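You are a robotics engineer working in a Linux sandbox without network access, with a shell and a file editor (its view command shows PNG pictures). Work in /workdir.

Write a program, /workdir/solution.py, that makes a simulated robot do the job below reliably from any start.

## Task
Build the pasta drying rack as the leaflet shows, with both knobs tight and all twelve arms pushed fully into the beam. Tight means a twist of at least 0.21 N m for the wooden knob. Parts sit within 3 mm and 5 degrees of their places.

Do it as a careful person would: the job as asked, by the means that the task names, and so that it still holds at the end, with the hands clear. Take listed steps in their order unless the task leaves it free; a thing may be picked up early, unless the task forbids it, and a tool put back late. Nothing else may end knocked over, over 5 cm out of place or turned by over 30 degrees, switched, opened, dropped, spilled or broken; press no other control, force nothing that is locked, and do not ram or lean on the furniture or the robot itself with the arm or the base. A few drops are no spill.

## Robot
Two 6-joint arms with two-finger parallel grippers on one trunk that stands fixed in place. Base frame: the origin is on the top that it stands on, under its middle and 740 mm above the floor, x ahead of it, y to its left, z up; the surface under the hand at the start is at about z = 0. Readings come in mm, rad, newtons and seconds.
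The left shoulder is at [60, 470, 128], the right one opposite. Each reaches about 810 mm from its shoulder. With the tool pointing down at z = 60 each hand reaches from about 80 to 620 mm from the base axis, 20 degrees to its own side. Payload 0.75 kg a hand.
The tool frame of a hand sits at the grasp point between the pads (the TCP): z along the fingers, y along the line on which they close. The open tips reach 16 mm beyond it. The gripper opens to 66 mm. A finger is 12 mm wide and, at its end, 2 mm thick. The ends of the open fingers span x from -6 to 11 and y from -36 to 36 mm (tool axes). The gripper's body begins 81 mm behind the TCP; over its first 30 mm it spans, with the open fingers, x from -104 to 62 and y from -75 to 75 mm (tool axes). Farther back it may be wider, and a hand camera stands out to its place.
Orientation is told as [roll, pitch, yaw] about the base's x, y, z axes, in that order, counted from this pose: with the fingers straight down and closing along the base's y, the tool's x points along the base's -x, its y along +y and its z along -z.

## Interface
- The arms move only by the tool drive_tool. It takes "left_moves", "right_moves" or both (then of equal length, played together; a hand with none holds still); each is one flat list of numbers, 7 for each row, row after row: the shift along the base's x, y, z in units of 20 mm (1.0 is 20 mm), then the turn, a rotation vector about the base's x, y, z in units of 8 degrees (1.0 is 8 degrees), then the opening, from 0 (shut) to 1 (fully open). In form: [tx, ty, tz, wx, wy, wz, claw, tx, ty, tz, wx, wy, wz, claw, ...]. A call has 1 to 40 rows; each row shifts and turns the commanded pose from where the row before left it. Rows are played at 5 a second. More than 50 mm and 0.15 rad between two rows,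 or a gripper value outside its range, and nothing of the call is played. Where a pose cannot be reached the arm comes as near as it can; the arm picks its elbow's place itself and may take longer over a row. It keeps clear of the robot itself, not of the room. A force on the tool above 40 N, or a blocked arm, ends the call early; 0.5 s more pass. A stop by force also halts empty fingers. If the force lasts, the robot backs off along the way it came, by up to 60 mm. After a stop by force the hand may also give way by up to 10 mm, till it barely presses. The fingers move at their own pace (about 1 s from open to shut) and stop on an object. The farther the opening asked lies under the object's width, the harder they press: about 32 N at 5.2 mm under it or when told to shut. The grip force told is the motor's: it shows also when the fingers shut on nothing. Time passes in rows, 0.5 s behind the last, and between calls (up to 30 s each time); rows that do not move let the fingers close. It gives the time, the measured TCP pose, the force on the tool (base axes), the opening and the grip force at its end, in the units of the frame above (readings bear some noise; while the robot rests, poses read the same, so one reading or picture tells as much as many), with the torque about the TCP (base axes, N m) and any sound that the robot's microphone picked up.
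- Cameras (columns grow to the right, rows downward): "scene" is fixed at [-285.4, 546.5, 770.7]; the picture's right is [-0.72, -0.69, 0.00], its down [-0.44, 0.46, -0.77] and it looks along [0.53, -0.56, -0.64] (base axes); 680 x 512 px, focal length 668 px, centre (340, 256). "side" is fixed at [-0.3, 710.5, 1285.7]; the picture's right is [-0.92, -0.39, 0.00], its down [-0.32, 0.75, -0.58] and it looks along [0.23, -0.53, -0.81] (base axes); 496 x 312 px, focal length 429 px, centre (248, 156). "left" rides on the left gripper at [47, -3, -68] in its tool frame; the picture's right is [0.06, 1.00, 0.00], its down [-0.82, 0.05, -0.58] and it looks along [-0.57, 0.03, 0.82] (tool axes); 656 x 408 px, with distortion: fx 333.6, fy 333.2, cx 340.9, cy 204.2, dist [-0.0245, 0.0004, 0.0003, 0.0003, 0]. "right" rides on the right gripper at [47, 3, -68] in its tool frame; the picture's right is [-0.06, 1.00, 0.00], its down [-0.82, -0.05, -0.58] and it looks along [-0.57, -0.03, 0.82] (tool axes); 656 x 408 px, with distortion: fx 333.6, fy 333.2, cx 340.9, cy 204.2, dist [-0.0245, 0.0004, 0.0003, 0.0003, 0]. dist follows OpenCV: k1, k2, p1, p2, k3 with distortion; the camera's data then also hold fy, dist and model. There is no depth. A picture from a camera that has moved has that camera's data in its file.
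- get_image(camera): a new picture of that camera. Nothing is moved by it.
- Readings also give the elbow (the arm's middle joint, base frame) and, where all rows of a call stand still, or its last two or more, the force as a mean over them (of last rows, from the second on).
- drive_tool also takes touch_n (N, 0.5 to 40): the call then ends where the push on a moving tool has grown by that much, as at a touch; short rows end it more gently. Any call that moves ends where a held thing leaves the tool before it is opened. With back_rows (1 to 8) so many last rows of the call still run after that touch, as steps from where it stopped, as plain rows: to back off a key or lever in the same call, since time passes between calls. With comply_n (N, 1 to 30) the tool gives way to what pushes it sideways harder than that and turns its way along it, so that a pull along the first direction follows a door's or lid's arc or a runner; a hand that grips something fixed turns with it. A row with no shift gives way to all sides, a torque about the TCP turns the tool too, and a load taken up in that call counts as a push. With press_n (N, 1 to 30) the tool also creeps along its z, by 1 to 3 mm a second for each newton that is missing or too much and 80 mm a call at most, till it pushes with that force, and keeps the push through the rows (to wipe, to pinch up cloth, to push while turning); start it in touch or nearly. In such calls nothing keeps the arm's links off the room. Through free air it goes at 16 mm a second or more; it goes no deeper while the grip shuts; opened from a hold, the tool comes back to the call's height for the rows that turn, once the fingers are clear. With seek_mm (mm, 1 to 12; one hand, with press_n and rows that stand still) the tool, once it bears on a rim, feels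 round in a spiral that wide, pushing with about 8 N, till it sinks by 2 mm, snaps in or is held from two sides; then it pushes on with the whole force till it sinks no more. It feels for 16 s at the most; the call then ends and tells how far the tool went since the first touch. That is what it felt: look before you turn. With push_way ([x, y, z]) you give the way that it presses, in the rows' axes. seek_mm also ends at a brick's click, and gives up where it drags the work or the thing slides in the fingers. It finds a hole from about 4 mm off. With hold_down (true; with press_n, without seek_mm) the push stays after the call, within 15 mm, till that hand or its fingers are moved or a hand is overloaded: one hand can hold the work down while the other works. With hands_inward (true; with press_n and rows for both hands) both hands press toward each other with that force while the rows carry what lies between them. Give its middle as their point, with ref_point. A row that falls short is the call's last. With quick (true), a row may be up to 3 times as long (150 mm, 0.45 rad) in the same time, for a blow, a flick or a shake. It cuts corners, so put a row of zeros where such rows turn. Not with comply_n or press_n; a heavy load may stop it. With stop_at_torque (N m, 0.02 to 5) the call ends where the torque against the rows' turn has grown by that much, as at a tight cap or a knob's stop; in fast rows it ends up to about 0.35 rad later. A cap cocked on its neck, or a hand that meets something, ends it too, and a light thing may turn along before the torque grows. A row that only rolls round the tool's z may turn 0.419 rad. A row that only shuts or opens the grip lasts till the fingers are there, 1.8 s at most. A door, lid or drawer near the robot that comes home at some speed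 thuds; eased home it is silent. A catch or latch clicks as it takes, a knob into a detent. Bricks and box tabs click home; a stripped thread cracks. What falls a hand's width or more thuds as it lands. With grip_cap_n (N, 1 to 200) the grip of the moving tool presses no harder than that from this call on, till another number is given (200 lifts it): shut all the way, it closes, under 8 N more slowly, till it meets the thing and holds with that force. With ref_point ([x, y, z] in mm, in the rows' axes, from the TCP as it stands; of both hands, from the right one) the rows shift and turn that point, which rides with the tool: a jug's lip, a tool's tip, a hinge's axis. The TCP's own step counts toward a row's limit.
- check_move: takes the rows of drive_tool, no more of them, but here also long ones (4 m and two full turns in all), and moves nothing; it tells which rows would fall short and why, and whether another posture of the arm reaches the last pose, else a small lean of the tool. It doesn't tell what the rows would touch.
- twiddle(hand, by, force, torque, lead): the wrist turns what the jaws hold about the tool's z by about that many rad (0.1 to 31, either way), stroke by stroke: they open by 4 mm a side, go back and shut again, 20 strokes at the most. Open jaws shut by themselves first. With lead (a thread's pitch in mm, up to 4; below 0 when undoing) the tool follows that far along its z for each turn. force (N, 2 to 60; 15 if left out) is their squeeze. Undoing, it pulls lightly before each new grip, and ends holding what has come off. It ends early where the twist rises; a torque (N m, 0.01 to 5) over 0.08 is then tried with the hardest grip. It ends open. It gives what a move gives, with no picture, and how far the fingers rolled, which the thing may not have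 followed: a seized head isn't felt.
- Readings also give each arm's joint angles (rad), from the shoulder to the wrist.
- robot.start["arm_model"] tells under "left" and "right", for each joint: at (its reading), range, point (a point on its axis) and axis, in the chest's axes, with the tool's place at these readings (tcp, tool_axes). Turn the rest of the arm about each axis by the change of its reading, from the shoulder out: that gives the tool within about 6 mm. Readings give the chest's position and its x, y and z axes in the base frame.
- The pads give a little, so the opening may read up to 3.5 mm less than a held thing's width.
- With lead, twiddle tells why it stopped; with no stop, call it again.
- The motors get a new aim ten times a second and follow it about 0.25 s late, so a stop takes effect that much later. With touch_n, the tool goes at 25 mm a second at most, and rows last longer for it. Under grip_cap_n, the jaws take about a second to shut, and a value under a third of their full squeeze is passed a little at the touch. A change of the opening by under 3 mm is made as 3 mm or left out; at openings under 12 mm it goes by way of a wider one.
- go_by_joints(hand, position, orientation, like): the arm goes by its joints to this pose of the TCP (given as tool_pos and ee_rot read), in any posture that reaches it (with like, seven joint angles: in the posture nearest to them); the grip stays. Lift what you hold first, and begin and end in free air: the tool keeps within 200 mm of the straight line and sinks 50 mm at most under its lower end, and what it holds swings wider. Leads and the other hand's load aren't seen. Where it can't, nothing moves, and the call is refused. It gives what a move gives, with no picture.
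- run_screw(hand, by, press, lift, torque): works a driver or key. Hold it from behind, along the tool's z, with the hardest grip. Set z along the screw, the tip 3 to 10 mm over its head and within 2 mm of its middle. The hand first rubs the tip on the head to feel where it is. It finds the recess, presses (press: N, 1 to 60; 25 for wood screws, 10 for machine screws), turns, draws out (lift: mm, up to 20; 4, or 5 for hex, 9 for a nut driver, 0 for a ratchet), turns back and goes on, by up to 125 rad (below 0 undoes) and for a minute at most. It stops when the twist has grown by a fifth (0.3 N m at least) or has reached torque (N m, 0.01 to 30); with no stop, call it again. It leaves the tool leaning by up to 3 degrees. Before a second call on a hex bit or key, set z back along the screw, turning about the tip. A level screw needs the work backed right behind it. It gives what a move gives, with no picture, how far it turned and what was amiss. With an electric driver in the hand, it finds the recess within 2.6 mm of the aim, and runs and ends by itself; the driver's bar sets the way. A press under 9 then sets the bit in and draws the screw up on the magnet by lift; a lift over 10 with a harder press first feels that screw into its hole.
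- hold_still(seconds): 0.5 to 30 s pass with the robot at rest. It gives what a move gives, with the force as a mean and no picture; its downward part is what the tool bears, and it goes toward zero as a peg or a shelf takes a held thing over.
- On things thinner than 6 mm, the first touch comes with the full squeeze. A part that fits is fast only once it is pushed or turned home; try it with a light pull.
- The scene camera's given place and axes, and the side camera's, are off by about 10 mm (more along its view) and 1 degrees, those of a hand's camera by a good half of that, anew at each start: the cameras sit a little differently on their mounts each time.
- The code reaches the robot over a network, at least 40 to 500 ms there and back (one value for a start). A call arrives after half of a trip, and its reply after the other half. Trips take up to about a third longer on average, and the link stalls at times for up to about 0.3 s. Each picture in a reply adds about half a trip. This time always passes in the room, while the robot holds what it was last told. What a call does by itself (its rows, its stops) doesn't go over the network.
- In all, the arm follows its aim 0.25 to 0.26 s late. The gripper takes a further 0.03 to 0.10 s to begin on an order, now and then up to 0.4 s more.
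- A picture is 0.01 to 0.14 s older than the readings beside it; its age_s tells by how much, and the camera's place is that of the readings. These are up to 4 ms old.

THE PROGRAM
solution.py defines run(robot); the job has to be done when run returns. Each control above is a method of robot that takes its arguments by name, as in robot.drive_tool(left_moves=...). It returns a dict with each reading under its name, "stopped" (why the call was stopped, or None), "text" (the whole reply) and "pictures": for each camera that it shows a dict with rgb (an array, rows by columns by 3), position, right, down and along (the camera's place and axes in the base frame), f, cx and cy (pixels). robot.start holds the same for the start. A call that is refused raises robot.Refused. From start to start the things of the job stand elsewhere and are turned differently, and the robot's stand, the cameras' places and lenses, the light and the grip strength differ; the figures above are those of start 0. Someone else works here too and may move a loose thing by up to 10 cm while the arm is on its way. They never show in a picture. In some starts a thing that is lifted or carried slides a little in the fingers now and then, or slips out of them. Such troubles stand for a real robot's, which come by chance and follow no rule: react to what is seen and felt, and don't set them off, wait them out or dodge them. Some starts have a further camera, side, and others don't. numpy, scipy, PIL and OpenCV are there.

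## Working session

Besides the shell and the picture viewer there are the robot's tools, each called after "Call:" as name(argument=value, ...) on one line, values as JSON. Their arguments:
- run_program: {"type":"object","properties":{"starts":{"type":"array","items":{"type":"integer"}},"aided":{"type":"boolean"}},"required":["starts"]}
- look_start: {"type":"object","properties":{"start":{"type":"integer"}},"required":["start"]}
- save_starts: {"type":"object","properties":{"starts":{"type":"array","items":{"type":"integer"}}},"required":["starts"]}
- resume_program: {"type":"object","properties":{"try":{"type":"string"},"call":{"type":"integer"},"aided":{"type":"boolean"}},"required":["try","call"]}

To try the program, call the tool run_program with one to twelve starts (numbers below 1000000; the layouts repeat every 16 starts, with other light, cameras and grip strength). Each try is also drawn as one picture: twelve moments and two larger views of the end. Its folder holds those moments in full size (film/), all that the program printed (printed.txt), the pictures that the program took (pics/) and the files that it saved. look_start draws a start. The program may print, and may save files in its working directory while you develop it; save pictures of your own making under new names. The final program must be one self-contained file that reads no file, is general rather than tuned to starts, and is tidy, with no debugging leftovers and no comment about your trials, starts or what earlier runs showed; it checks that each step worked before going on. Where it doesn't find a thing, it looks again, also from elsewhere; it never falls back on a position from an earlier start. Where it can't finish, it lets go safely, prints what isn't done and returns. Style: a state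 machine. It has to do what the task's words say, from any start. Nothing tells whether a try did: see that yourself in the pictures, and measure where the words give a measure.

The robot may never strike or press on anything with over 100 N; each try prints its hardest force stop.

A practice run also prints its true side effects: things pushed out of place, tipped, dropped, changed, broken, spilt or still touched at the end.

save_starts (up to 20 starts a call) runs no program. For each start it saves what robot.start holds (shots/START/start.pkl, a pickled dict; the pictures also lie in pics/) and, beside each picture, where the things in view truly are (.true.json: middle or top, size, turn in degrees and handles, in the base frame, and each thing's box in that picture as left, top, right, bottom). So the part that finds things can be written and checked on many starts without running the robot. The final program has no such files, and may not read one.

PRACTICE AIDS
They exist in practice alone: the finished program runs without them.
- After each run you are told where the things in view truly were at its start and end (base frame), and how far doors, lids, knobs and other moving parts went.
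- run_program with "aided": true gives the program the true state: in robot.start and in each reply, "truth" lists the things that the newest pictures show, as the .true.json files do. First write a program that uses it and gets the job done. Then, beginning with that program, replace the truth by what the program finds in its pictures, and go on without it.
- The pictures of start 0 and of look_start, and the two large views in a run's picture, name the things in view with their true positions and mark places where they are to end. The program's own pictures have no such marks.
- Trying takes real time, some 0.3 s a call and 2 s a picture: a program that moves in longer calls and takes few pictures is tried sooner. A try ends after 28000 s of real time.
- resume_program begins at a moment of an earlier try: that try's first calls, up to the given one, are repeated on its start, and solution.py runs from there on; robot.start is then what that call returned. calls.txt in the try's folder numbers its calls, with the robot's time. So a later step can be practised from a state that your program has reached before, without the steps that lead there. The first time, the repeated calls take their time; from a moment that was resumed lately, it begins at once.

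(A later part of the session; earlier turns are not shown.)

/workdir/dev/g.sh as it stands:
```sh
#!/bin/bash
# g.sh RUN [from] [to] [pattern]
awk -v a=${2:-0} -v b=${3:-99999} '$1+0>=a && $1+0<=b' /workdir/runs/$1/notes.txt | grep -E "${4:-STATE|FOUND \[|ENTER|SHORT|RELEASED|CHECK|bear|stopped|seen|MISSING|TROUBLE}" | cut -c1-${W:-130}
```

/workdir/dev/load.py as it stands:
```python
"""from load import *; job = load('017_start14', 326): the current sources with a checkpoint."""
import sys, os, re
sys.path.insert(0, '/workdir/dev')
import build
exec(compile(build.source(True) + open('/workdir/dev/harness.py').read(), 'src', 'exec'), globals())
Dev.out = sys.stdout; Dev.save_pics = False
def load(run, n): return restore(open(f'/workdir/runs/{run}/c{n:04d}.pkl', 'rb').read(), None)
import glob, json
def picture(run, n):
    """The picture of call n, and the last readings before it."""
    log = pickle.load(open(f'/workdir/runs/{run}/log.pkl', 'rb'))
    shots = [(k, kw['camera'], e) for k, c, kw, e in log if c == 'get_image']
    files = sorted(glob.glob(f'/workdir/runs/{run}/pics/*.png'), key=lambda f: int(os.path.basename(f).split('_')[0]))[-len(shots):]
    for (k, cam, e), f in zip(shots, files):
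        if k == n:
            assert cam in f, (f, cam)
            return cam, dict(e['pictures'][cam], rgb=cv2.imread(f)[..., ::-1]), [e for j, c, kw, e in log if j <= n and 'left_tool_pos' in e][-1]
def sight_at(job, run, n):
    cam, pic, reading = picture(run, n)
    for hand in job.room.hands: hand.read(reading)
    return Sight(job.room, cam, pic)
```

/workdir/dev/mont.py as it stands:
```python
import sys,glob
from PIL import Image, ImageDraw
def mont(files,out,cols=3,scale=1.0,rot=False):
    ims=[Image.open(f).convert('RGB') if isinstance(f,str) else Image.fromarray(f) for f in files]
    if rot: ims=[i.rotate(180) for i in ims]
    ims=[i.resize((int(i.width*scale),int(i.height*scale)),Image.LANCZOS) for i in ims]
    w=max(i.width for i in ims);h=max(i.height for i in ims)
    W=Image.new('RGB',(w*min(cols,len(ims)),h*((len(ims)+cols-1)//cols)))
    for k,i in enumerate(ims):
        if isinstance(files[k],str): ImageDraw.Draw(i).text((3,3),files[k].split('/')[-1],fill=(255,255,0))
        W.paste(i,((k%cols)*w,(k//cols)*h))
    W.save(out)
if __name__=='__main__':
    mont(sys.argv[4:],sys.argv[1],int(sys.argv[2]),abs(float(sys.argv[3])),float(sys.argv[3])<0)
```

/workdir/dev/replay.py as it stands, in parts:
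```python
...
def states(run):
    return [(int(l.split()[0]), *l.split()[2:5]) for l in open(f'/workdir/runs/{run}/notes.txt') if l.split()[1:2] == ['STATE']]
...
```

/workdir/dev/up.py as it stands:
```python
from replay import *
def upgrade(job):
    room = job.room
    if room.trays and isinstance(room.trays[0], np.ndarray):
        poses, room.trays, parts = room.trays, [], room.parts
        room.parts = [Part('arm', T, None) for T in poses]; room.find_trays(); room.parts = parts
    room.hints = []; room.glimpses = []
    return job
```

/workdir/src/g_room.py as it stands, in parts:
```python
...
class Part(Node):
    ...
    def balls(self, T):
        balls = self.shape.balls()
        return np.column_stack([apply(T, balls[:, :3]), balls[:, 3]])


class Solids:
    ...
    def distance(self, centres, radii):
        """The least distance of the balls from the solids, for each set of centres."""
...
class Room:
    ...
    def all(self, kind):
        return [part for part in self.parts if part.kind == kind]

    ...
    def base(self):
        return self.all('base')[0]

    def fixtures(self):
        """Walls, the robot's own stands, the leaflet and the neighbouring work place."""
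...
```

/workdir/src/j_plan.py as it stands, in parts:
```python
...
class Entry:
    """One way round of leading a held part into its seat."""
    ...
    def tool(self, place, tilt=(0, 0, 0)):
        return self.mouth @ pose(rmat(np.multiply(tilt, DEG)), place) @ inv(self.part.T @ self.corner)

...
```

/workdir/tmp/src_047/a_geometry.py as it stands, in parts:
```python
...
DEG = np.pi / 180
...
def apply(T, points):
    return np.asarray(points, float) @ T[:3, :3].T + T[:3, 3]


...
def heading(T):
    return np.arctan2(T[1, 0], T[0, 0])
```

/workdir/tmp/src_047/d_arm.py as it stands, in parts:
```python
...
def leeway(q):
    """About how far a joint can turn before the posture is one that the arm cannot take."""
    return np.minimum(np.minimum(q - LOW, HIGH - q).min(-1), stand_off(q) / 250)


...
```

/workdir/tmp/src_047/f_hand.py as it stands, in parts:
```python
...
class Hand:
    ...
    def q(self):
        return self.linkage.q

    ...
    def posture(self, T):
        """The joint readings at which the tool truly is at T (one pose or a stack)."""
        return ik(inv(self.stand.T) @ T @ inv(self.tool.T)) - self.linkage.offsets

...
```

View /workdir/tmp/m.png

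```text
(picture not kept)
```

```bash
cd /workdir; sed -n 231,300p src/h_sight.py; sed -n '/^class Outline/,$p' src/c_match.py; W=140 dev/g.sh 047_start49 0 185 "STATE (search|set_aside|fetch)|TROUBLE|(FOUND|found|try|cand).*post" | head -40
```

```text
    def candidates(self, kind, image, most):
        """Poses on the table at which a patch of the part's size and tone shows."""
        room, (length, width, height) = self.room, SIZES[kind]
        x, y = np.mgrid[-40:room.back_wall + 20:CELL, room.right_wall - 30:room.left_bound + 60:CELL]
        values, shown = self.from_above(image, x, y, height - 6)
        values, middle = values * shown, np.array([x.mean(), y.mean()])
        size = int(np.hypot(*values.shape))
        inner = [int(v / CELL / 2) * 2 + 1 for v in (width, length)]
        outer = [v + 8 for v in inner]
        found = []
        for angle in np.arange(-np.pi / 2, np.pi / 2, np.pi if kind == 'knob' else 5 * DEG):
            R = rz(angle)[:2, :2]
            warp = np.column_stack([R[::-1, ::-1], ((np.array(values.shape) - 1) / 2 - R @ [size / 2, size / 2])[::-1]])
            chart = cv2.warpAffine(values, warp, (size, size), flags=cv2.INTER_LINEAR | cv2.WARP_INVERSE_MAP)
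            score = (cv2.blur(chart, inner) - cv2.blur(chart, outer)) / (1 - np.prod(inner) / np.prod(outer))
            body, aside = cv2.blur(chart, inner), inner[0] + 2
            score = np.minimum(score, 1.5 * (body - np.maximum(np.roll(body, aside, 1), np.roll(body, -aside, 1))))
            for i, j in zip(*np.nonzero((score > 0.25) & (score == cv2.dilate(score, np.ones((9, 9)))))):
                found.append((score[i, j], pose(rz(angle), (*(middle + R @ [i - size / 2, j - size / 2] * CELL), 0))))
        kept = []
        for _, T in sorted(found, key=lambda each: -each[0]):
            if len(kept) < most and all((np.abs(between(K, T)[:2]) > (0.6 * length, width + 8)).any() for K in kept):
                kept.append(T)
        return kept

    def try_pose(self, kind, T, freedom):
        """Fits a part that shows near where it would if it rested at T."""
        camera, doubt = self.belief.predict(None, self.camera)
        seen = inv(camera) @ T
        tilt = np.sqrt(np.trace(doubt[3:, 3:]) / 3)
        ray = seen[:3, :3].T @ seen[:3, 3]
        covariance = freedom + spread(0.2, tilt / DEG)
        covariance[:3, :3] += np.outer(ray, ray) * tilt ** 2
        return match(self, SHAPES[kind], seen, covariance, self.screens(SHAPES[kind], seen))

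    def enter(self, kind, fit, rest, freedom=0.0):
        """Makes a newly found part known. But for the given freedom, it lies as high and as level as the pose `rest`."""
        covariance = flat(rest, 60, 0.1 if kind == 'knob' and rest[2, 2] > 0.5 else 20) + spread(0.15, 0.05) + freedom
        part = self.belief.add(Part(kind, rest, None), covariance)
        self.belief.measure(self.camera, part, fit, self.noise(kind, fit.T))
        return part

    def discover(self, kinds, tumbled=False):
        """Looks for the parts of these kinds that are not known yet."""
        for kind in filter(self.room.missing, kinds):
            image = self.unexplained(kind)
            for T in self.candidates(kind, image, self.room.missing(kind) + 3):
                fit, rest, freedom = max(((self.try_pose(kind, rest, flat(rest, 5, 2.5) + freedom), rest, freedom)
                                          for rest, freedom in lies(kind, T, tumbled)),
                                         key=lambda each: each[0].score - self.runs_on(kind, each[0].T, image))
                note('candidate', self, kind, fit, rest, image)  # dev
                if not self.convincing(kind, fit, image):
                    continue
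                share = self.share(SHAPES[kind], fit.T)[1]
                whole = share > 0.85 and fit.proven(0.75, 0.25) and (kind != 'foot' or len(fit.ends) == 2)   # not half a beam
                if whole and self.room.missing(kind):
                    self.room.parts.append(self.enter(kind, fit, rest, freedom))
                elif share > 0.4:
                    self.room.glimpse(kind, apply(rest, np.outer([-0.5, 0.5], SIZES[kind][0] * EX)))

    def convincing(self, kind, fit, image):
        """Whether a fit has the edges and the colour of a part, where nothing else is."""
        centres = apply(self.camera.world @ fit.T, SHAPES[kind].balls()[:, :3])
        self.stats = ''  # dev
        return (fit.support > 0.8 and self.filled(kind, fit.T, image) > 0.8 and self.stands_out(kind, fit.T, image)
                and Solids((part.shape, part.world) for part in self.room.parts).distance(centres, 0.0) > 0)
class Outline:
    """The visible edge points of a shape at pose T in a camera's axes, and how they move with T."""

    def __init__(self, view, shape, T, others=()):
        eye = inv(T)[:3, 3]
        points, tangents, dark, edge = outline_points(shape, eye, view.f)
        seen = apply(T, points)
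        keep = (seen[:, 2] > 25) & view.shows(view.project(seen)) & ~blocked(shape, eye, points)
        for other, back in others:
            keep[keep] = ~blocked(other, back[:3, 3], apply(back, seen[keep]), 0.2)
        self.points, self.edge, seen = points[keep], edge[keep], seen[keep]
        self.count = len(seen)
        crosswise = (np.abs(points[:, 0]) > 70) & (np.abs(tangents[:, 0]) < 0.1)
        self.end = (np.sign(points[:, 0]) * np.where(dark.any(1), np.abs(points[:, 2]) > 12, crosswise))[keep]
        self.pixels = view.project(seen)
        self.bias = np.hypot(0.22, 0.13 * view.f / seen[:, 2])   # pixels by which a whole edge may show amiss
        lens = np.zeros((self.count, 2, 3))
        lens[:, 0, 0] = lens[:, 1, 1] = view.f / seen[:, 2]
        lens[:, :, 2] = -view.f * seen[:, :2] / seen[:, 2:] ** 2
        lens = lens @ T[:3, :3]
        self.motion = np.concatenate([lens, np.cross(self.points[:, None], lens)], 2)
        along = np.einsum('nij,nj->ni', lens, tangents[keep])
        self.normals = along[:, ::-1] * [-1, 1] / np.maximum(norm(along, axis=1, keepdims=True), 1e-9)
        self.polarity = np.sign(np.einsum('ni,nij,nj->n', self.normals, lens, dark[keep]))
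        self.jacobian = np.einsum('ni,nij->nj', self.normals, self.motion)


class Fit:
    """A fitted pose T, with the measurement `rows @ xi = values` about it.

    `support` is the share of the outline that lies on any edge, however faint. `proof` is the share that the picture
    bears out, and `ends` the same for each end in view of a long part, which alone tell a slide along it."""

    def __init__(self, T, rows=None, values=None, count=0, support=0.0, score=-np.inf):
        self.T, self.rows, self.values = T, rows, values
        self.count, self.support, self.score, self.proof, self.ends = count, support, score, 0.0, []

    def proven(self, whole, ends=0.0):
        return self.proof > whole and min(self.ends, default=1) >= ends


def root(covariance):
    values, vectors = np.linalg.eigh(covariance)
    return vectors * np.sqrt(np.maximum(values, 1e-14))


def search(view, shape, T, covariance, others, rng, keep=3):
    """The best distinct poses of an annealed random search within the covariance."""
    outline = Outline(view, shape, T, others)
    if outline.count < 8:
        return []
    pick = rng.permutation(outline.count)[:220]
    scale = root(covariance)
    motion = (outline.motion[pick] @ scale).reshape(-1, 6)
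    _, sizes, axes = np.linalg.svd(motion / np.sqrt(len(pick)), full_matrices=False)
    if sizes[0] < 1.0:
        return []
    scale, motion = scale @ axes.T, (motion @ axes.T).astype(np.float32)
    normals = outline.normals[pick]
    bins = np.round(np.arctan2(normals[:, 1], normals[:, 0]) / np.pi * View.BINS).astype(int) % View.BINS
    origin = (outline.pixels[pick] + 0.5).astype(np.float32)
    tries = rng.normal(size=(3000 if sizes[0] > 8 else 800, 6)) * np.where(sizes > 1, 1.3, 0.5)
    for reach in [r for r in (12, 6, 6, 3, 3, 1, 1) if r <= max(sizes[0], 3)]:
        pixels = (origin + (tries.astype(np.float32) @ motion.T).reshape(len(tries), -1, 2)).astype(np.int32)
        votes = view.edge_map(reach)[bins, np.clip(pixels[..., 1], 0, view.h - 1),
                                     np.clip(pixels[..., 0], 0, view.w - 1)].mean(1)
        ranked = tries[np.argsort(0.004 * (tries ** 2).sum(1) - votes)[:300]]
        best = []
        while len(ranked) and len(best) < 10:
            best.append(ranked[0])
            ranked = ranked[norm((ranked - ranked[0]) * sizes, axis=1) > max(reach, 3)]
        jitter = rng.normal(size=(len(best), 70, 6)) * np.minimum(0.5 * reach / sizes, 0.5)
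        jitter[:, 0] = 0
        tries = (np.array(best)[:, None] + jitter).reshape(-1, 6)
    return [T @ step(scale @ z) for z in best[:keep]]


def refine(view, shape, start, expected, covariance, others):
    """Draws the shape's edges onto the picture's, from a pose within a few pixels."""
    T, pull = start, np.linalg.inv(covariance)
    for reach, widths in ((7, (3.0, 2.2, 1.6)), (4, (1.5, 1.1, 0.9)), (3, (0.8, 0.7, 0.7))):
        outline = Outline(view, shape, T, others)
        if outline.count < 8:
            return Fit(T)
        places, strengths = view.edges_near(outline, reach)
        J, xi, prior = outline.jacobian, np.zeros(6), between(T, expected)
        for width in widths:
            votes = strengths ** 2 * np.exp(-0.5 * ((places - (J @ xi)[:, None]) / width) ** 2)
            total = votes.sum(1)
            aim, trust = (votes * places).sum(1) / (total + 1e-12), total / (total + 0.1)
            shared = np.bincount(outline.edge, trust)[outline.edge]
            weight = trust / (0.45 ** 2 + outline.bias ** 2 * shared)
            xi = np.linalg.solve(J.T @ (weight[:, None] * J) + pull, J.T @ (weight * aim) + pull @ prior)
        T = T @ step(xi)
    hit = (strengths * np.exp(-0.5 * (places - (J @ xi)[:, None]) ** 2 / (0.9 + 2 * outline.bias[:, None] ** 2))).max(1)
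    support = float(np.minimum(hit / 0.5, 1).mean())
    off = between(expected, T)
    fit = Fit(T, np.sqrt(weight)[:, None] * J, np.sqrt(weight) * (aim - J @ xi), outline.count, support,
              (support + hit.mean() - 0.6) * outline.count / (outline.count + 25) - 0.006 * off @ pull @ off)
    fit.outline, fit.residual, fit.trust, fit.hit = outline, aim - J @ xi, trust, hit  # dev
    return fit


def match(view, shape, expected, covariance, others=()):
    """The pose of a shape in a camera's axes that suits both the picture and the expectation."""
    starts = search(view, shape, expected, covariance, others, np.random.default_rng(0))
    fits = [refine(view, shape, start, expected, covariance, others) for start in starts + [expected]]
    fit = max(fits, key=lambda fit: fit.score)
    outline = Outline(view, shape, fit.T, others)
    if fit.count and outline.count:
        shown = view.bears_out(outline)
        fit.proof = shown.mean()
        fit.ends = [shown[outline.end == end].mean() for end in (-1, 1) if np.sum(outline.end == end) > 2]
        fit.outline, fit.hit = outline, shown  # dev
    return fit
0   candidate scene post [ 287. -235.   15.] s0.97 p0.97 fill 1.00 warm 1.00 spill 0.13 lighter 0.24 share 0.78 FOUND
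0   candidate scene post [274. -11.  15.] s0.81 p0.75 fill 0.44  share 0.71 
0   candidate scene post [ 277. -113.   15.] s0.72 p0.40 fill 0.71  share 0.92 
2   candidate right post [ 304. -192.   15.] s1.00 p1.00 fill 1.00 warm 1.00 spill 0.00 lighter 0.53 share 0.75 FOUND
2   candidate right post [ 439. -180.   15.] s0.98 p0.66 fill 1.00 warm 0.99 spill 0.02 lighter 0.55 share 0.39 FOUND
4   candidate right post [ 338. -187.   15.] s0.80 p0.78 fill 0.91  share 0.79 
4   candidate right post [326.  18.  15.] s1.00 p0.98 fill 1.00 warm 0.96 spill 0.12 lighter -0.13 share 0.65 
6   candidate right post [ 307. -189.   15.] s0.98 p0.92 fill 1.00 warm 0.98 spill 0.00 lighter 0.42 share 1.00 FOUND
6   candidate right post [299.  23.  15.] s0.99 p0.97 fill 1.00 warm 1.00 spill 0.00 lighter 0.44 share 0.43 FOUND
13   candidate left post [319.  22.  15.] s0.92 p1.00 fill 1.00 warm 1.00 spill 0.00 lighter 0.52 share 0.82 FOUND
15   candidate left post [323.  21.  15.] s0.96 p0.94 fill 1.00 warm 0.99 spill 0.00 lighter 0.59 share 0.86 FOUND
22 STATE search foot 0
24 STATE search foot 0
26 STATE search foot 0
29 STATE set_aside foot 0
31 TROUBLE the post is not where it was
34 STATE search foot 0
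36   candidate right post [ 271. -239.   15.] s0.83 p0.81 fill 1.00 warm 0.98 spill 0.00 lighter 0.63 share 0.76 FOUND
36 STATE search foot 0
38   candidate right post [ 247. -244.   15.] s0.98 p1.00 fill 0.86 warm 0.97 spill 0.00 lighter 0.61 share 1.00 FOUND
38 STATE set_aside foot 0
56 STATE fetch foot 0
97 STATE fetch foot 1
137 STATE fetch post 2
172 STATE fetch post 3
```

```bash
cd /workdir && W=120 dev/g.sh 047_start49 15 201 "STATE (set_aside|fetch)|follow.*post" | awk '{print $1,$2,$3,$4,$5,$6,$7,$8,$9,$10,$11}' | grep -v " post 1[0-9] n[0-9][0-9] s1.00 p1.00 e9" | head -60; python3 dev/mont.py tmp/m.png 2 0.66 runs/047_start49/v0015* runs/047_start49/v0038* $(ls runs/047_start49/v017[3-9]* | head -2)
```

```text
15 follow left post 13 n41 s1.00 p0.95 e1.00 ok [-0.3
17 follow left post 21 n166 s0.91 p0.85 e0.62 ok [0.6
21 follow left post 21 n146 s0.85 p0.78 e0.54 ok [-0.5
21 follow left post 13 n32 s0.92 p1.00 e1.00 ok [-0.4
29 STATE set_aside foot 0      
31 follow right post 13 n115 s0.15 p0.00 e0.00 NO [0.1
34 follow right post 21 n181 s0.90 p0.87 e0.67 ok [0.6
36 follow right post 21 n85 s0.77 p0.71 e0.50 ok [0.4
38 STATE set_aside foot 0      
41 follow left post 21 n116 s0.92 p0.87 e0.63 ok [0.2
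43 follow left post 21 n114 s0.93 p0.89 e0.81 ok [-0.0
45 follow left post 21 n98 s0.99 p0.99 e1.00 ok [-0.1
51 follow left post 21 n65 s0.99 p0.89 e9.00 ok [0.0
56 follow left post 21 n116 s0.91 p0.87 e0.63 ok [0.7
56 STATE fetch foot 0      
59 follow right post 21 n155 s0.87 p0.83 e0.62 ok [0.1
61 follow right post 21 n94 s0.98 p0.99 e1.00 ok [0.5
63 follow right post 21 n65 s0.98 p1.00 e1.00 ok [0.5
97 STATE fetch foot 1      
100 follow right post 30 n81 s0.98 p1.00 e1.00 ok [0.2
102 follow right post 30 n72 s0.96 p0.76 e1.00 ok [0.4
104 follow right post 30 n61 s0.91 p0.75 e1.00 ok [-0.0
137 STATE fetch post 2      
140 follow right post 30 n99 s0.98 p0.98 e0.88 ok [0.2
142 follow right post 30 n96 s0.99 p0.96 e0.79 ok [0.0
144 follow right post 30 n90 s0.97 p0.94 e0.76 ok [-0.1
150 follow left post 30 n167 s0.99 p0.99 e0.97 ok [-0.4
151 follow right post 30 n60 s0.97 p0.97 e0.90 ok [-0.1
153 follow left post 30 n156 s0.94 p0.92 e0.97 ok [0.4
154 follow right post 30 n62 s0.93 p0.90 e0.76 ok [-0.1
160 follow left post 30 n146 s0.86 p0.80 e1.00 ok [0.2
161 follow right post 30 n59 s1.00 p1.00 e1.00 ok WIDER
166 follow left post 30 n101 s0.86 p0.77 e9.00 ok [-3.0
167 follow right post 30 n49 s0.88 p0.84 e9.00 ok [-2.0
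172 follow left post 30 n136 s0.97 p0.96 e1.00 ok [-0.6
172 STATE fetch post 3      
175 follow left post 21 n105 s0.94 p0.90 e0.65 ok [-1.1
177 follow left post 21 n99 s0.95 p0.98 e1.00 ok [-0.0
179 follow left post 21 n88 s0.99 p0.94 e1.00 ok [-0.3
188 follow right post 30 n83 s0.98 p0.99 e1.00 ok [0.2
188 follow right post 21 n144 s0.86 p0.78 e0.75 ok [-0.4
189 follow left post 30 n54 s0.94 p0.91 e9.00 ok [-0.1
189 follow left post 21 n57 s0.98 p0.98 e0.95 ok WIDER
191 follow right post 30 n85 s0.98 p0.94 e1.00 ok [-0.0
191 follow right post 21 n157 s0.85 p0.79 e0.69 ok [2.5
192 follow left post 30 n41 s1.00 p1.00 e9.00 ok [-0.1
192 follow left post 21 n57 s0.97 p0.98 e1.00 ok [-0.2
200 follow right post 30 n86 s1.00 p1.00 e1.00 ok [-0.0
200 follow right post 21 n140 s0.94 p0.91 e1.00 ok WIDER
201 follow left post 21 n59 s0.98 p0.86 e0.46 ok [0.6
```

View /workdir/tmp/m.png

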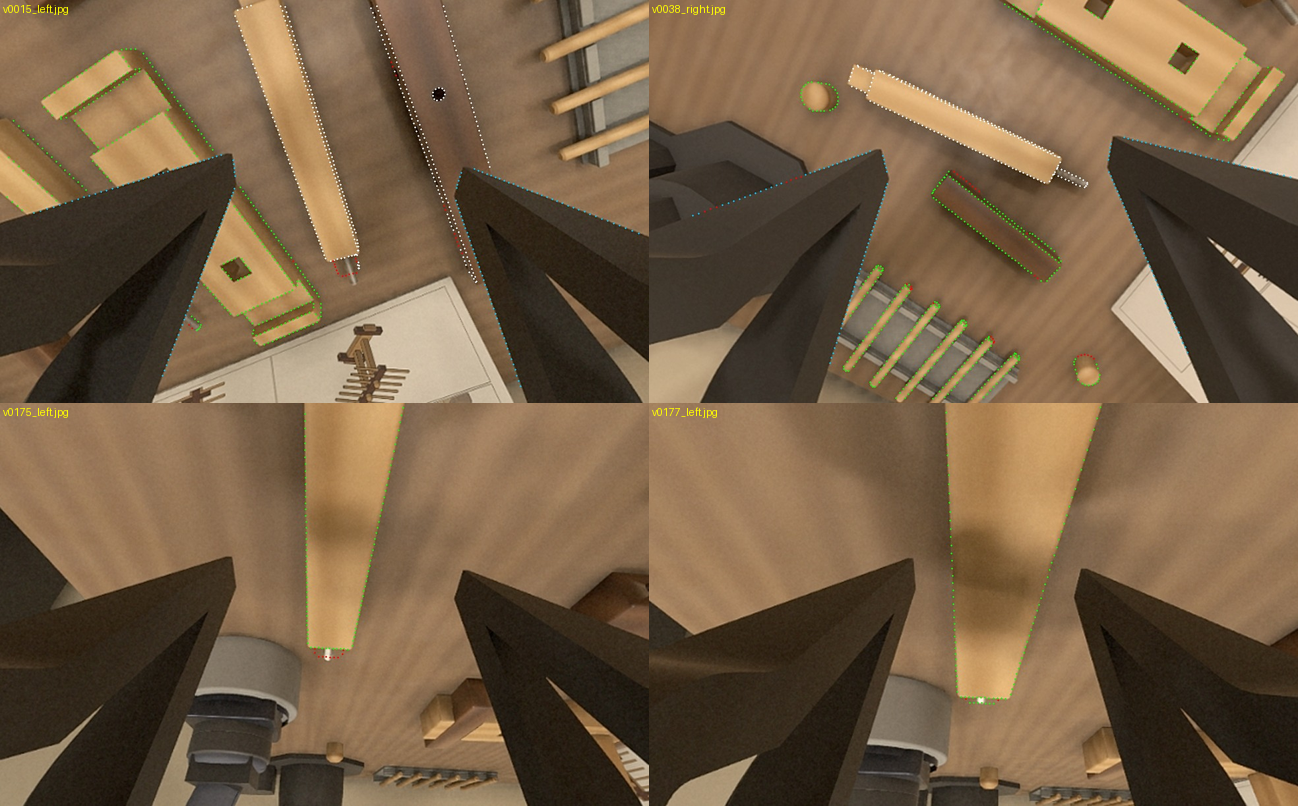

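```bash
cd /workdir && W=110 dev/g.sh 047_start46 250 268 "bear|seen|ENTER|SHORT"; for r in runs/04[27]_*; do grep -B1 "SHORT" $r/notes.txt | grep -v "^--" | paste - - | awk -v r=$(basename $r) 'END{print r, $0}' | cut -c1-90; done; python3 dev/mont.py tmp/m.png 3 0.66 $(ls runs/047_start46/v026[67]* runs/047_start46/v0272*) $(ls runs/047_start45/film/* | tail -1) $(ls runs/047_start45/v0*.jpg | tail -9 | head -2); W=130 dev/g.sh 047_start45 60 135 "STATE (insert|recover|fetch)|TROUBLE|ENTER|candidate.*foot"; cat dev/replay.py
```

```text
250   seen [-1.4 -2.5 10.8 | 0.3 0.1 1.2]
253   seen [3.6 0.2 8.3 | -0.2 19.6 -0.7]
254   bear [ 2.5  0.  -1.5] (0, 20, 0) (0, 0, -1) [3.8 -0.5 -1.9 | -0.3 19.8 -0.4]
255   bear [ 0.5  2.  -1.5] (0, 20, 0) (0, 0, -1) [1.4 0.9 -2.0 | -0.3 20.0 -0.2]
256   bear [-1.5 -2.  -2. ] (0, 20, 0) (-0.2, 0, -1) [-0.4 -1.0 -2.1 | -0.2 19.9 0.0]
257   bear [-3  0 -2] (0, 20, 0) (-0.3, 0, -1) [-2.8 -0.1 -1.5 | -0.4 20.1 0.1]
258   bear [-3  0 -3] (0, 0, 0) (-0.3, 0, -1) [-3.3 -0.5 -0.4 | -0.1 0.4 0.1]
259   bear [ 0  0 -6] (0, 0, 0) (0, 0, -2) [1.2 -1.3 -2.0 | -0.1 0.3 0.2]
261   seen [-0.9 -1.3 -1.7 | 3.5 0.2 -1.1]
261 ENTER beam [-0.9 -1.3 -1.7 | 3.5 0.2 -1.1]
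262   bear [-0.9 -1.3 -5.7] (0, 0, 0) (0, 0, -1.0) [-0.7 -1.8 -4.0 | 0.1 0.2 0.1]
263   bear [-0.7 -1.8 -8. ] (0, 0, 0) (0, 0, -1.0) [-0.1 -2.9 -5.6 | -0.3 0.2 0.1]
264   bear [-0.1 -2.9 -9.6] (0, 0, 0) (0, 0, -1.0) [1.2 -3.3 -5.5 | -0.2 0.7 -0.0]
265   bear [ 1.2 -3.3 -9.5] (0, 0, 0) (0, 0, -5.0) [0.9 -7.6 -6.4 | -1.0 1.2 0.1]
267   seen [-1.2 -1.0 -6.6 | 9.7 1.2 -1.5]
267 SHORT 33.43562305732148
042_start32 312   bear [ -1.1   4.5 -29.9] (0, 0, 0) (0, 0, -1.0) [-1.3 5.1 -29.6 | 0.0 -0
042_start33 400   bear [ -4.   -2.6 -17.4] (0, 0, 0) (0, 0, -1.0) [-3.9 -3.4 -19.2 | -0.5 
042_start34 320   bear [  0.8  -2.7 -41. ] (0, 0, 0) (0, 0, -5.0) [1.1 -3.5 -38.4 | -0.0 0
042_start35 128   bear [ 0.9 -1.3 -8. ] (0, 0, 0) (0, 0, -5.0) [0.9 -1.0 -3.9 | -0.7 -1.5 
042_start36 316   bear [  0.4  -2.6 -41. ] (0, 0, 0) (0, 0, -5.0) [1.4 -3.5 -38.6 | -0.4 0
042_start37 285   bear [ -1.1  -3.5 -41. ] (0, 0, 0) (0, 0, -5.0) [0.3 -4.9 -38.5 | -0.1 0
042_start38 277   bear [ -2.3  -2.1 -41. ] (0, 0, 0) (0, 0, -5.0) [-0.8 -2.2 -38.8 | -0.5 
042_start39 318   bear [-4.5 -2.2 -9.9] (0, 0, 0) (0, 0, -1.0) [-4.6 -2.1 -11.8 | -0.2 -0.
042_start40 328   bear [ -3.7  -2.3 -12.6] (0, 0, 0) (0, 0, -1.0) [-4.1 -3.5 -15.6 | -0.5 
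042_start41 317   bear [-4.1 -1.1 -8.6] (0, 0, 0) (0, 0, -1.0) [-4.8 -1.7 -8.8 | -0.4 -0.2
042_start42 277   bear [ -4.5  -2.1 -15.1] (0, 0, 0) (0, 0, -1.0) [-4.9 -1.8 -16.7 | -0.2 
042_start43 310   bear [  4.5  -1.3 -41. ] (0, 0, 0) (0, 0, -5.0) [5.3 -2.3 -39.0 | -0.4 0
047_start44 376   seen [-4.4 -2.5 -10.1 | -0.5 -0.4 0.7]	376 SHORT 29.873005645277132
047_start45 
047_start46 267   seen [-1.2 -1.0 -6.6 | 9.7 1.2 -1.5]	267 SHORT 33.43562305732148
047_start47 330   seen [1.5 -0.2 -38.4 | 0.0 0.8 -0.8]	330 SHORT 1.5576675097083807
047_start48 303   seen [-4.7 -2.1 -22.5 | -0.3 -0.6 -0.4]	303 SHORT 17.480068382903475
047_start49 893   seen [3.9 1.1 -4.4 | 0.4 -0.4 -0.5]	893 SHORT 17.57129200452465
047_start50 349   seen [-4.0 -2.2 -13.3 | 0.1 0.1 0.0]	349 SHORT 26.71136942706783
047_start51 261   seen [-1.1 -1.6 -39.5 | 0.5 0.3 -0.0]	261 SHORT 0.47768243733577265
047_start55 396   seen [2.1 1.2 -6.2 | 8.9 0.7 -4.6]	396 SHORT 33.82353120720482
047_start56 297   seen [2.6 0.5 -19.9 | 0.4 -0.2 0.2]	297 SHORT 20.137356709924862
047_start58 278   seen [-4.5 -2.2 -13.1 | -0.3 -0.6 0.2]	278 SHORT 26.88741622883966
047_start59 263   seen [-4.7 -2.4 -10.0 | -0.5 -0.1 0.7]	263 SHORT 29.9980563869173
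67 STATE fetch foot 0
78 STATE insert foot 0
94 ENTER foot [0.8 0.8 -5.0 | -1.0 -0.2 -0.4]
122 STATE fetch foot 1
132 STATE insert foot 1
133 TROUBLE stopped in row 8 (right hand): the held thing left the tool; the commanded pose is now the measured one
133 STATE recover foot 1
"""from replay import *; replay(run, hook): runs the current sources on a recorded try."""
from load import *
import load as L
class Over(BaseException): pass
class Tape:
    class Refused(Exception): pass
    def __init__(s, run, at=0):
        s.log = pickle.load(open(f'/workdir/runs/{run}/log.pkl', 'rb')); s.run = run
        shots = [k for k, c, kw, e in s.log if c == 'get_image']
        s.files = dict(zip(shots, sorted(glob.glob(f'/workdir/runs/{run}/pics/*.png'), key=lambda f: int(os.path.basename(f).split('_')[0]))[-len(shots):]))
        e = s.log[0][3]; s.start = dict(e, pictures={c: dict(p, rgb=cv2.imread(f'/workdir/runs/{run}/pics/000_{c}.png')[..., ::-1]) for c, p in e['pictures'].items()})
        s.log = {k: (c, kw, e) for k, c, kw, e in s.log}; Dev.n = at
    def __getattr__(s, name):
        def f(**kw):
            Dev.n += 1
            if Dev.n not in s.log or s.log[Dev.n][0] != name or set(kw) != set(s.log[Dev.n][1]) or kw.get('camera') != s.log[Dev.n][1].get('camera'): raise Over
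            e = s.log[Dev.n][2]
            return dict(e, pictures={c: dict(p, rgb=cv2.imread(s.files[Dev.n])[..., ::-1]) for c, p in e['pictures'].items()})
        return f
def states(run):
    return [(int(l.split()[0]), *l.split()[2:5]) for l in open(f'/workdir/runs/{run}/notes.txt') if l.split()[1:2] == ['STATE']]
def replay(run, n, hook, upgrade=None):
    """One state from the checkpoint at call n."""
    L.note = hook; job = load(run, n); job.robot = Tape(run, n)
    if upgrade: upgrade(job)
    try: return getattr(job, job.state)()
    except Trouble as t: return 'TROUBLE %s' % t
    except Over: return 'diverged at %d' % Dev.n
```

View /workdir/tmp/m.png

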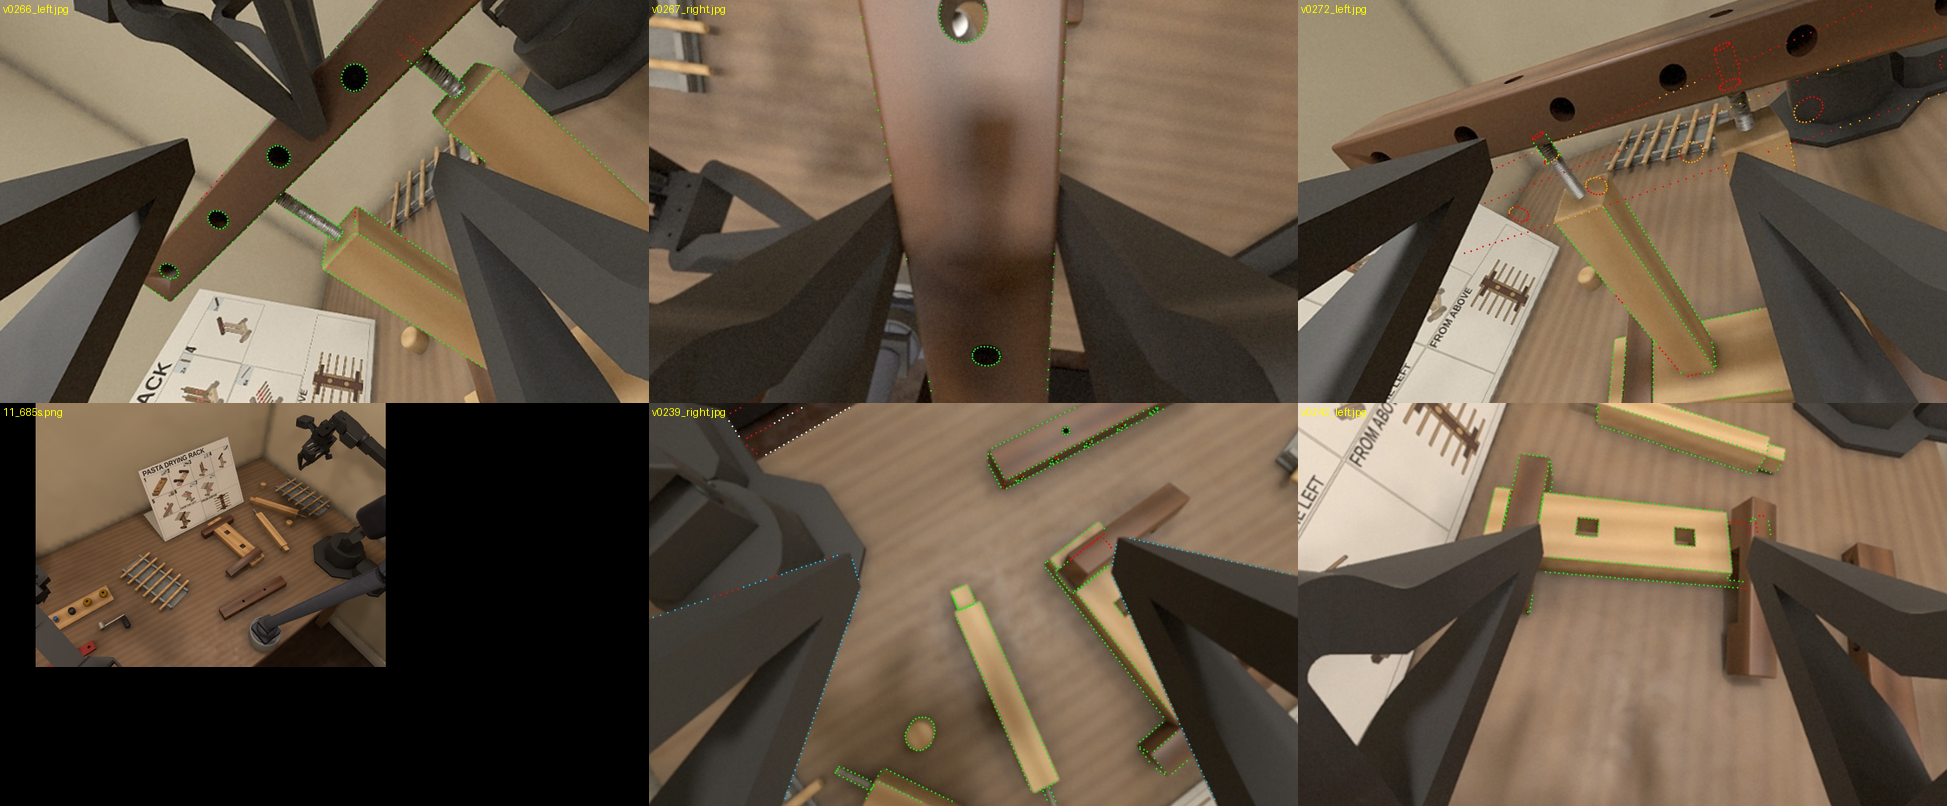

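```bash
cd /workdir && W=120 dev/g.sh 047_start55 0 1100 "TROUBLE|STATE (shift|mend)|drag|SHORT|CHECK beam|ENTER (beam|knob)" | head -40; cat > dev/t51.py <<'EOF'
from up import *
run = '047_start55'
print(*['%d:%s:%.0f' % (s[0], s[3], heading(load(run, s[0]).room.base.world) / DEG) for s in states(run) if s[1] in ('check', 'recover') and s[0] < 1150])
s = [s for s in states(run) if s[1] == 'insert' and s[3] == '13'][0]; job = load(run, s[0]); p = job.plan
e = Entry(job.room, p, job.seat, 90); tools = np.array([e.tool(*e.steps[0][:2]), e.tool((0, 0, 3)), e.hover]); q = p.hand.posture(tools)
print(s, p.cost, tools[:, :3, 3].round(), q.round(2), leeway(q), job.room.fixtures().distance(*p.hand.balls(q, 9)), job.room.leaflet.place)
for run in sorted(glob.glob('/workdir/runs/04[27]_*')):
    run = os.path.basename(run); st = [s for s in states(run) if s[1] in ('fasten', 'recover') and s[2] == 'beam']
    if not st: continue
    job = load(run, st[-1][0] if st[-1][1] == 'fasten' else st[0][0]); tips = [apply(p.T, (140, 0, 0)) for p in job.room.all('post')]
    print(run, '%.1f' % abs(tips[0] - tips[1])[0], *[l.split('ENTER beam')[1].strip() for l in open(f'/workdir/runs/{run}/notes.txt') if 'ENTER beam' in l])
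EOF
python3 dev/t51.py
```

```text
93 TROUBLE the foot is not where it was
141 TROUBLE the foot is not where it was
154 TROUBLE a part is nowhere to be seen: foot
278 SHORT 1.582154523818982
315 SHORT 0.42271551959610676
320 STATE shift_rack beam 4
329   drag [-78.6 36.7 -0.0 | 0.0 0.0 26.0] [-0.0 0.0 -0.0 | 0.0 0.0 0.0]
331   drag [-56.7 32.8 -0.0 | 0.0 0.0 22.1] [0.4 -0.1 -0.1 | 1.4 -0.5 -0.8]
333   drag [-40.1 27.6 -0.0 | 0.0 0.0 17.8] [0.1 -0.1 -0.5 | 1.5 -0.1 -0.4]
335   drag [-25.4 21.2 -0.0 | 0.0 0.0 13.6] [0.2 -0.1 -0.3 | 1.7 -0.0 -0.8]
337   drag [-12.7 14.1 -0.0 | 0.0 0.0 9.1] [0.4 -0.1 -0.1 | 1.7 -0.1 -0.8]
339   drag [-4.2 4.7 -0.0 | 0.0 -0.0 4.5] [0.4 -0.1 -0.1 | 1.8 0.1 -0.9]
341   drag [-1.1 2.3 -0.0 | 0.0 -0.0 2.5] [0.5 -0.1 -0.4 | 1.7 0.1 -0.9]
391 ENTER beam [-0.3 1.0 -2.3 | 3.8 0.1 -2.4]
396 SHORT 33.82353120720482
401 CHECK beam False [0.0 -0.0 -0.0 | 0.0 0.0 0.0] short -0.0 +- 3.0 False
404 CHECK beam False [0.0 -0.0 -0.0 | 0.0 0.0 0.0] short -0.0 +- 3.0 False
407 CHECK beam True [-0.8 -3.7 1.4 | 0.1 0.0 0.2] short 1.4 +- 0.5 p0.97 e1.00
432 ENTER knob [1.3 1.7 0.0 | -0.3 0.8 0.3]
446 ENTER knob [1.6 0.9 0.1 | -0.2 0.5 0.3]
460 ENTER knob [3.3 1.1 0.1 | 0.6 0.4 -0.8]
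475 ENTER knob [-1.0 -0.9 -6.4 | -0.1 -0.2 0.6]
596 ENTER knob [-1.1 0.6 -6.5 | 0.5 -0.1 -0.8]
871 TROUBLE the arm does not go in
1015 TROUBLE the arm does not go in
93:0:-17 136:0:-17 141:1:-17 154:1:-17 246:1:-18 281:2:-19 318:3:-20 399:4:3 553:5:6 666:6:4 708:7:4 871:8:-2 1015:8:-6 1064:8:-6 1107:9:-6 1149:10:-6
(1248, 'insert', 'arm', '13') 1.0959297646256414 [[ 101. -138.  240.]
 [ 102. -131.  252.]
 [  99. -150.  261.]] [[ 1.47 -0.62  2.33 -0.06  0.54  0.07]
 [ 1.46 -0.47  2.07 -0.02  0.91  0.03]
 [ 1.48 -0.67  2.29 -0.06  0.63  0.06]] [0.29 0.66 0.38] [ 6.98 41.82 -5.27] [ 546.17 -161.73    0.  ]
042_start32 91.8 [-0.4 0.0 -2.2 | 4.5 0.3 -2.3] [-1.5 1.0 -7.4 | -0.1 -0.3 -1.8]
042_start33 94.5 [-4.0 -2.2 -5.1 | -0.5 -0.3 0.7]
042_start34 94.1 [-1.9 -2.1 -4.6 | -0.3 -0.4 3.2]
042_start36 94.0 [-2.1 -2.1 -5.4 | -0.6 0.1 2.8]
042_start37 93.6 [-3.5 -1.5 -5.7 | -0.4 -0.1 0.1]
042_start38 94.1 [-2.0 -1.9 -5.8 | -0.4 0.0 2.9]
042_start39 94.1 [-4.5 -2.2 -5.9 | -0.1 -0.0 -0.6]
042_start40 94.1 [-3.7 -2.3 -8.6 | -0.9 -0.3 -0.4]
042_start41 94.7 [-0.6 0.5 -2.0 | 4.3 0.5 -2.0] [-2.2 -1.3 -2.3 | 4.0 0.5 -0.0] [-4.1 -1.1 -4.6 | -0.5 0.1 0.2]
042_start42 94.7 [-4.3 -1.8 -6.0 | -0.2 -0.0 0.4]
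042_start43 91.2 [0.7 -1.1 -6.4 | -0.6 -0.3 -0.1]
047_start44 94.8 [2.9 -0.2 -0.8 | 2.5 0.3 -2.3] [1.1 -0.3 -1.0 | 2.5 0.8 0.0] [1.5 -0.1 -1.9 | 3.9 0.4 -0.6] [1.2 0.1 -1.2 | 3.2 -0.1 -0.5] [-4.2 -2.3 -4.6 | -0.7 0.1 1.0]
047_start46 93.9 [-1.3 -1.4 -3.9 | 5.9 0.6 -0.4] [-0.9 -1.3 -1.7 | 3.5 0.2 -1.1]
047_start47 92.0 [-1.2 -0.3 -5.9 | -0.5 0.2 -3.6]
047_start48 94.0 [-4.2 -2.1 -5.7 | -0.8 -0.4 0.1]
047_start50 93.9 [-3.7 -3.6 -8.0 | -0.5 0.0 0.1]
047_start51 93.0 [-3.3 -1.7 -5.7 | -0.3 -0.3 0.5]
047_start55 91.3 [-0.3 1.0 -2.3 | 3.8 0.1 -2.4]
047_start56 93.7 [-0.6 0.3 -6.3 | 9.1 0.3 -3.2] [-1.5 0.1 -5.6 | 8.0 0.1 -1.7] [3.3 -0.3 -6.6 | -9.0 -0.1 1.9] [0.7 -0.1 -5.2 | 0.4 0.5 -0.8]
047_start58 94.5 [-4.7 -2.4 -5.9 | -0.7 -0.2 0.5]
047_start59 94.4 [-4.3 -2.2 -6.0 | -0.7 -0.0 0.6]
```

```bash
cd /workdir && W=100 dev/g.sh 047_start55 708 1064 "ENTER|slide |TROUBLE" | head -64; W=100 dev/g.sh 047_start50 600 1100 "ENTER|slide |TROUBLE|STATE insert" | sed -n '/arm 13/,/arm 14/p' | head -24; python3 dev/mont.py tmp/m.png 2 0.8 $(ls runs/047_start55/v07[34]*.jpg | sed -n '3,6p')
```

```text
735 ENTER arm [1.9 1.6 -3.9 | -0.3 1.1 0.3]
738   slide False yielded 5.0 depth 4.1
741   slide True yielded 9.3 depth 3.2
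744   slide True yielded 7.8 depth 3.6
747   slide True yielded 10.4 depth 4.4
750   slide True yielded 9.4 depth 4.5
753   slide True yielded 8.8 depth 4.9
756   slide True yielded 9.2 depth 5.4
759   slide True yielded 9.0 depth 6.1
762   slide True yielded 8.8 depth 6.5
765   slide True yielded 9.3 depth 7.0
780 ENTER arm [1.0 -0.7 -3.5 | 0.0 1.9 0.4]
783   slide False yielded 5.8 depth 5.4
786   slide True yielded 8.3 depth 4.7
789   slide True yielded 8.2 depth 4.5
792   slide True yielded 8.7 depth 4.3
795   slide True yielded 8.3 depth 4.4
798   slide True yielded 9.6 depth 4.3
801   slide True yielded 8.4 depth 4.5
804   slide True yielded 9.2 depth 4.8
807   slide True yielded 8.6 depth 4.9
810   slide True yielded 8.4 depth 5.1
824 ENTER arm [-0.9 0.9 3.1 | 0.3 7.8 0.5]
838 ENTER arm [0.5 0.9 -6.7 | 0.1 1.5 0.1]
841   slide False yielded 6.4 depth 6.8
844   slide True yielded 8.4 depth 6.9
847   slide True yielded 9.2 depth 6.6
850   slide True yielded 8.7 depth 6.9
853   slide True yielded 9.2 depth 6.8
856   slide True yielded 9.1 depth 6.8
859   slide True yielded 9.3 depth 6.9
862   slide True yielded 9.5 depth 7.2
865   slide True yielded 10.0 depth 7.3
868   slide True yielded 10.1 depth 7.5
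871 TROUBLE the arm does not go in
912 ENTER arm [2.4 1.4 -1.4 | -0.2 1.9 0.2]
925 ENTER arm [1.3 1.2 -5.8 | 0.2 1.0 0.4]
928   slide False yielded 5.7 depth 6.0
931   slide True yielded 8.2 depth 5.6
934   slide True yielded 8.5 depth 5.5
937   slide True yielded 8.0 depth 5.6
940   slide True yielded 8.4 depth 5.6
943   slide True yielded 8.6 depth 5.0
946   slide True yielded 7.6 depth 4.7
949   slide True yielded 8.6 depth 4.8
952   slide True yielded 7.5 depth 4.7
955   slide True yielded 8.0 depth 4.7
968 ENTER arm [2.2 2.0 -5.0 | 0.2 0.3 0.3]
971   slide False yielded 5.0 depth 6.0
974   slide True yielded 8.1 depth 5.6
977   slide True yielded 7.7 depth 5.3
980   slide True yielded 8.0 depth 5.2
983   slide True yielded 8.4 depth 5.6
986   slide True yielded 8.3 depth 5.5
989   slide True yielded 8.6 depth 5.4
992   slide True yielded 8.5 depth 5.4
995   slide True yielded 8.1 depth 5.5
998   slide True yielded 8.2 depth 5.6
1012 ENTER arm [1.7 2.1 -0.9 | -0.4 3.7 0.3]
1015 TROUBLE the arm does not go in
1052 ENTER arm [1.6 1.3 -5.7 | -0.1 0.4 0.4]
1055   slide False yielded 3.4 depth 7.9
1058   slide True yielded -0.9 depth 17.1
1061   slide False yielded 2.7 depth 17.5
851 STATE insert arm 13
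867 ENTER arm [1.9 -1.9 -1.5 | -0.3 2.0 -0.6]
881 ENTER arm [-1.3 0.1 -6.0 | -0.5 5.2 -0.9]
895 ENTER arm [-1.2 -1.3 -0.2 | -0.2 5.3 -0.1]
909 ENTER arm [2.6 0.6 -0.4 | -0.4 2.1 -0.4]
912 TROUBLE the arm does not go in
933 STATE insert arm 13
947 ENTER arm [0.7 -1.2 -2.3 | -0.4 1.6 -0.3]
950   slide False yielded 4.1 depth 7.1
953   slide False yielded 4.6 depth 10.2
956   slide False yielded 8.2 depth 10.8
959   slide True yielded 3.7 depth 14.8
962   slide False yielded 8.2 depth 15.5
965   slide True yielded 7.2 depth 15.3
980 STATE insert arm 14
```

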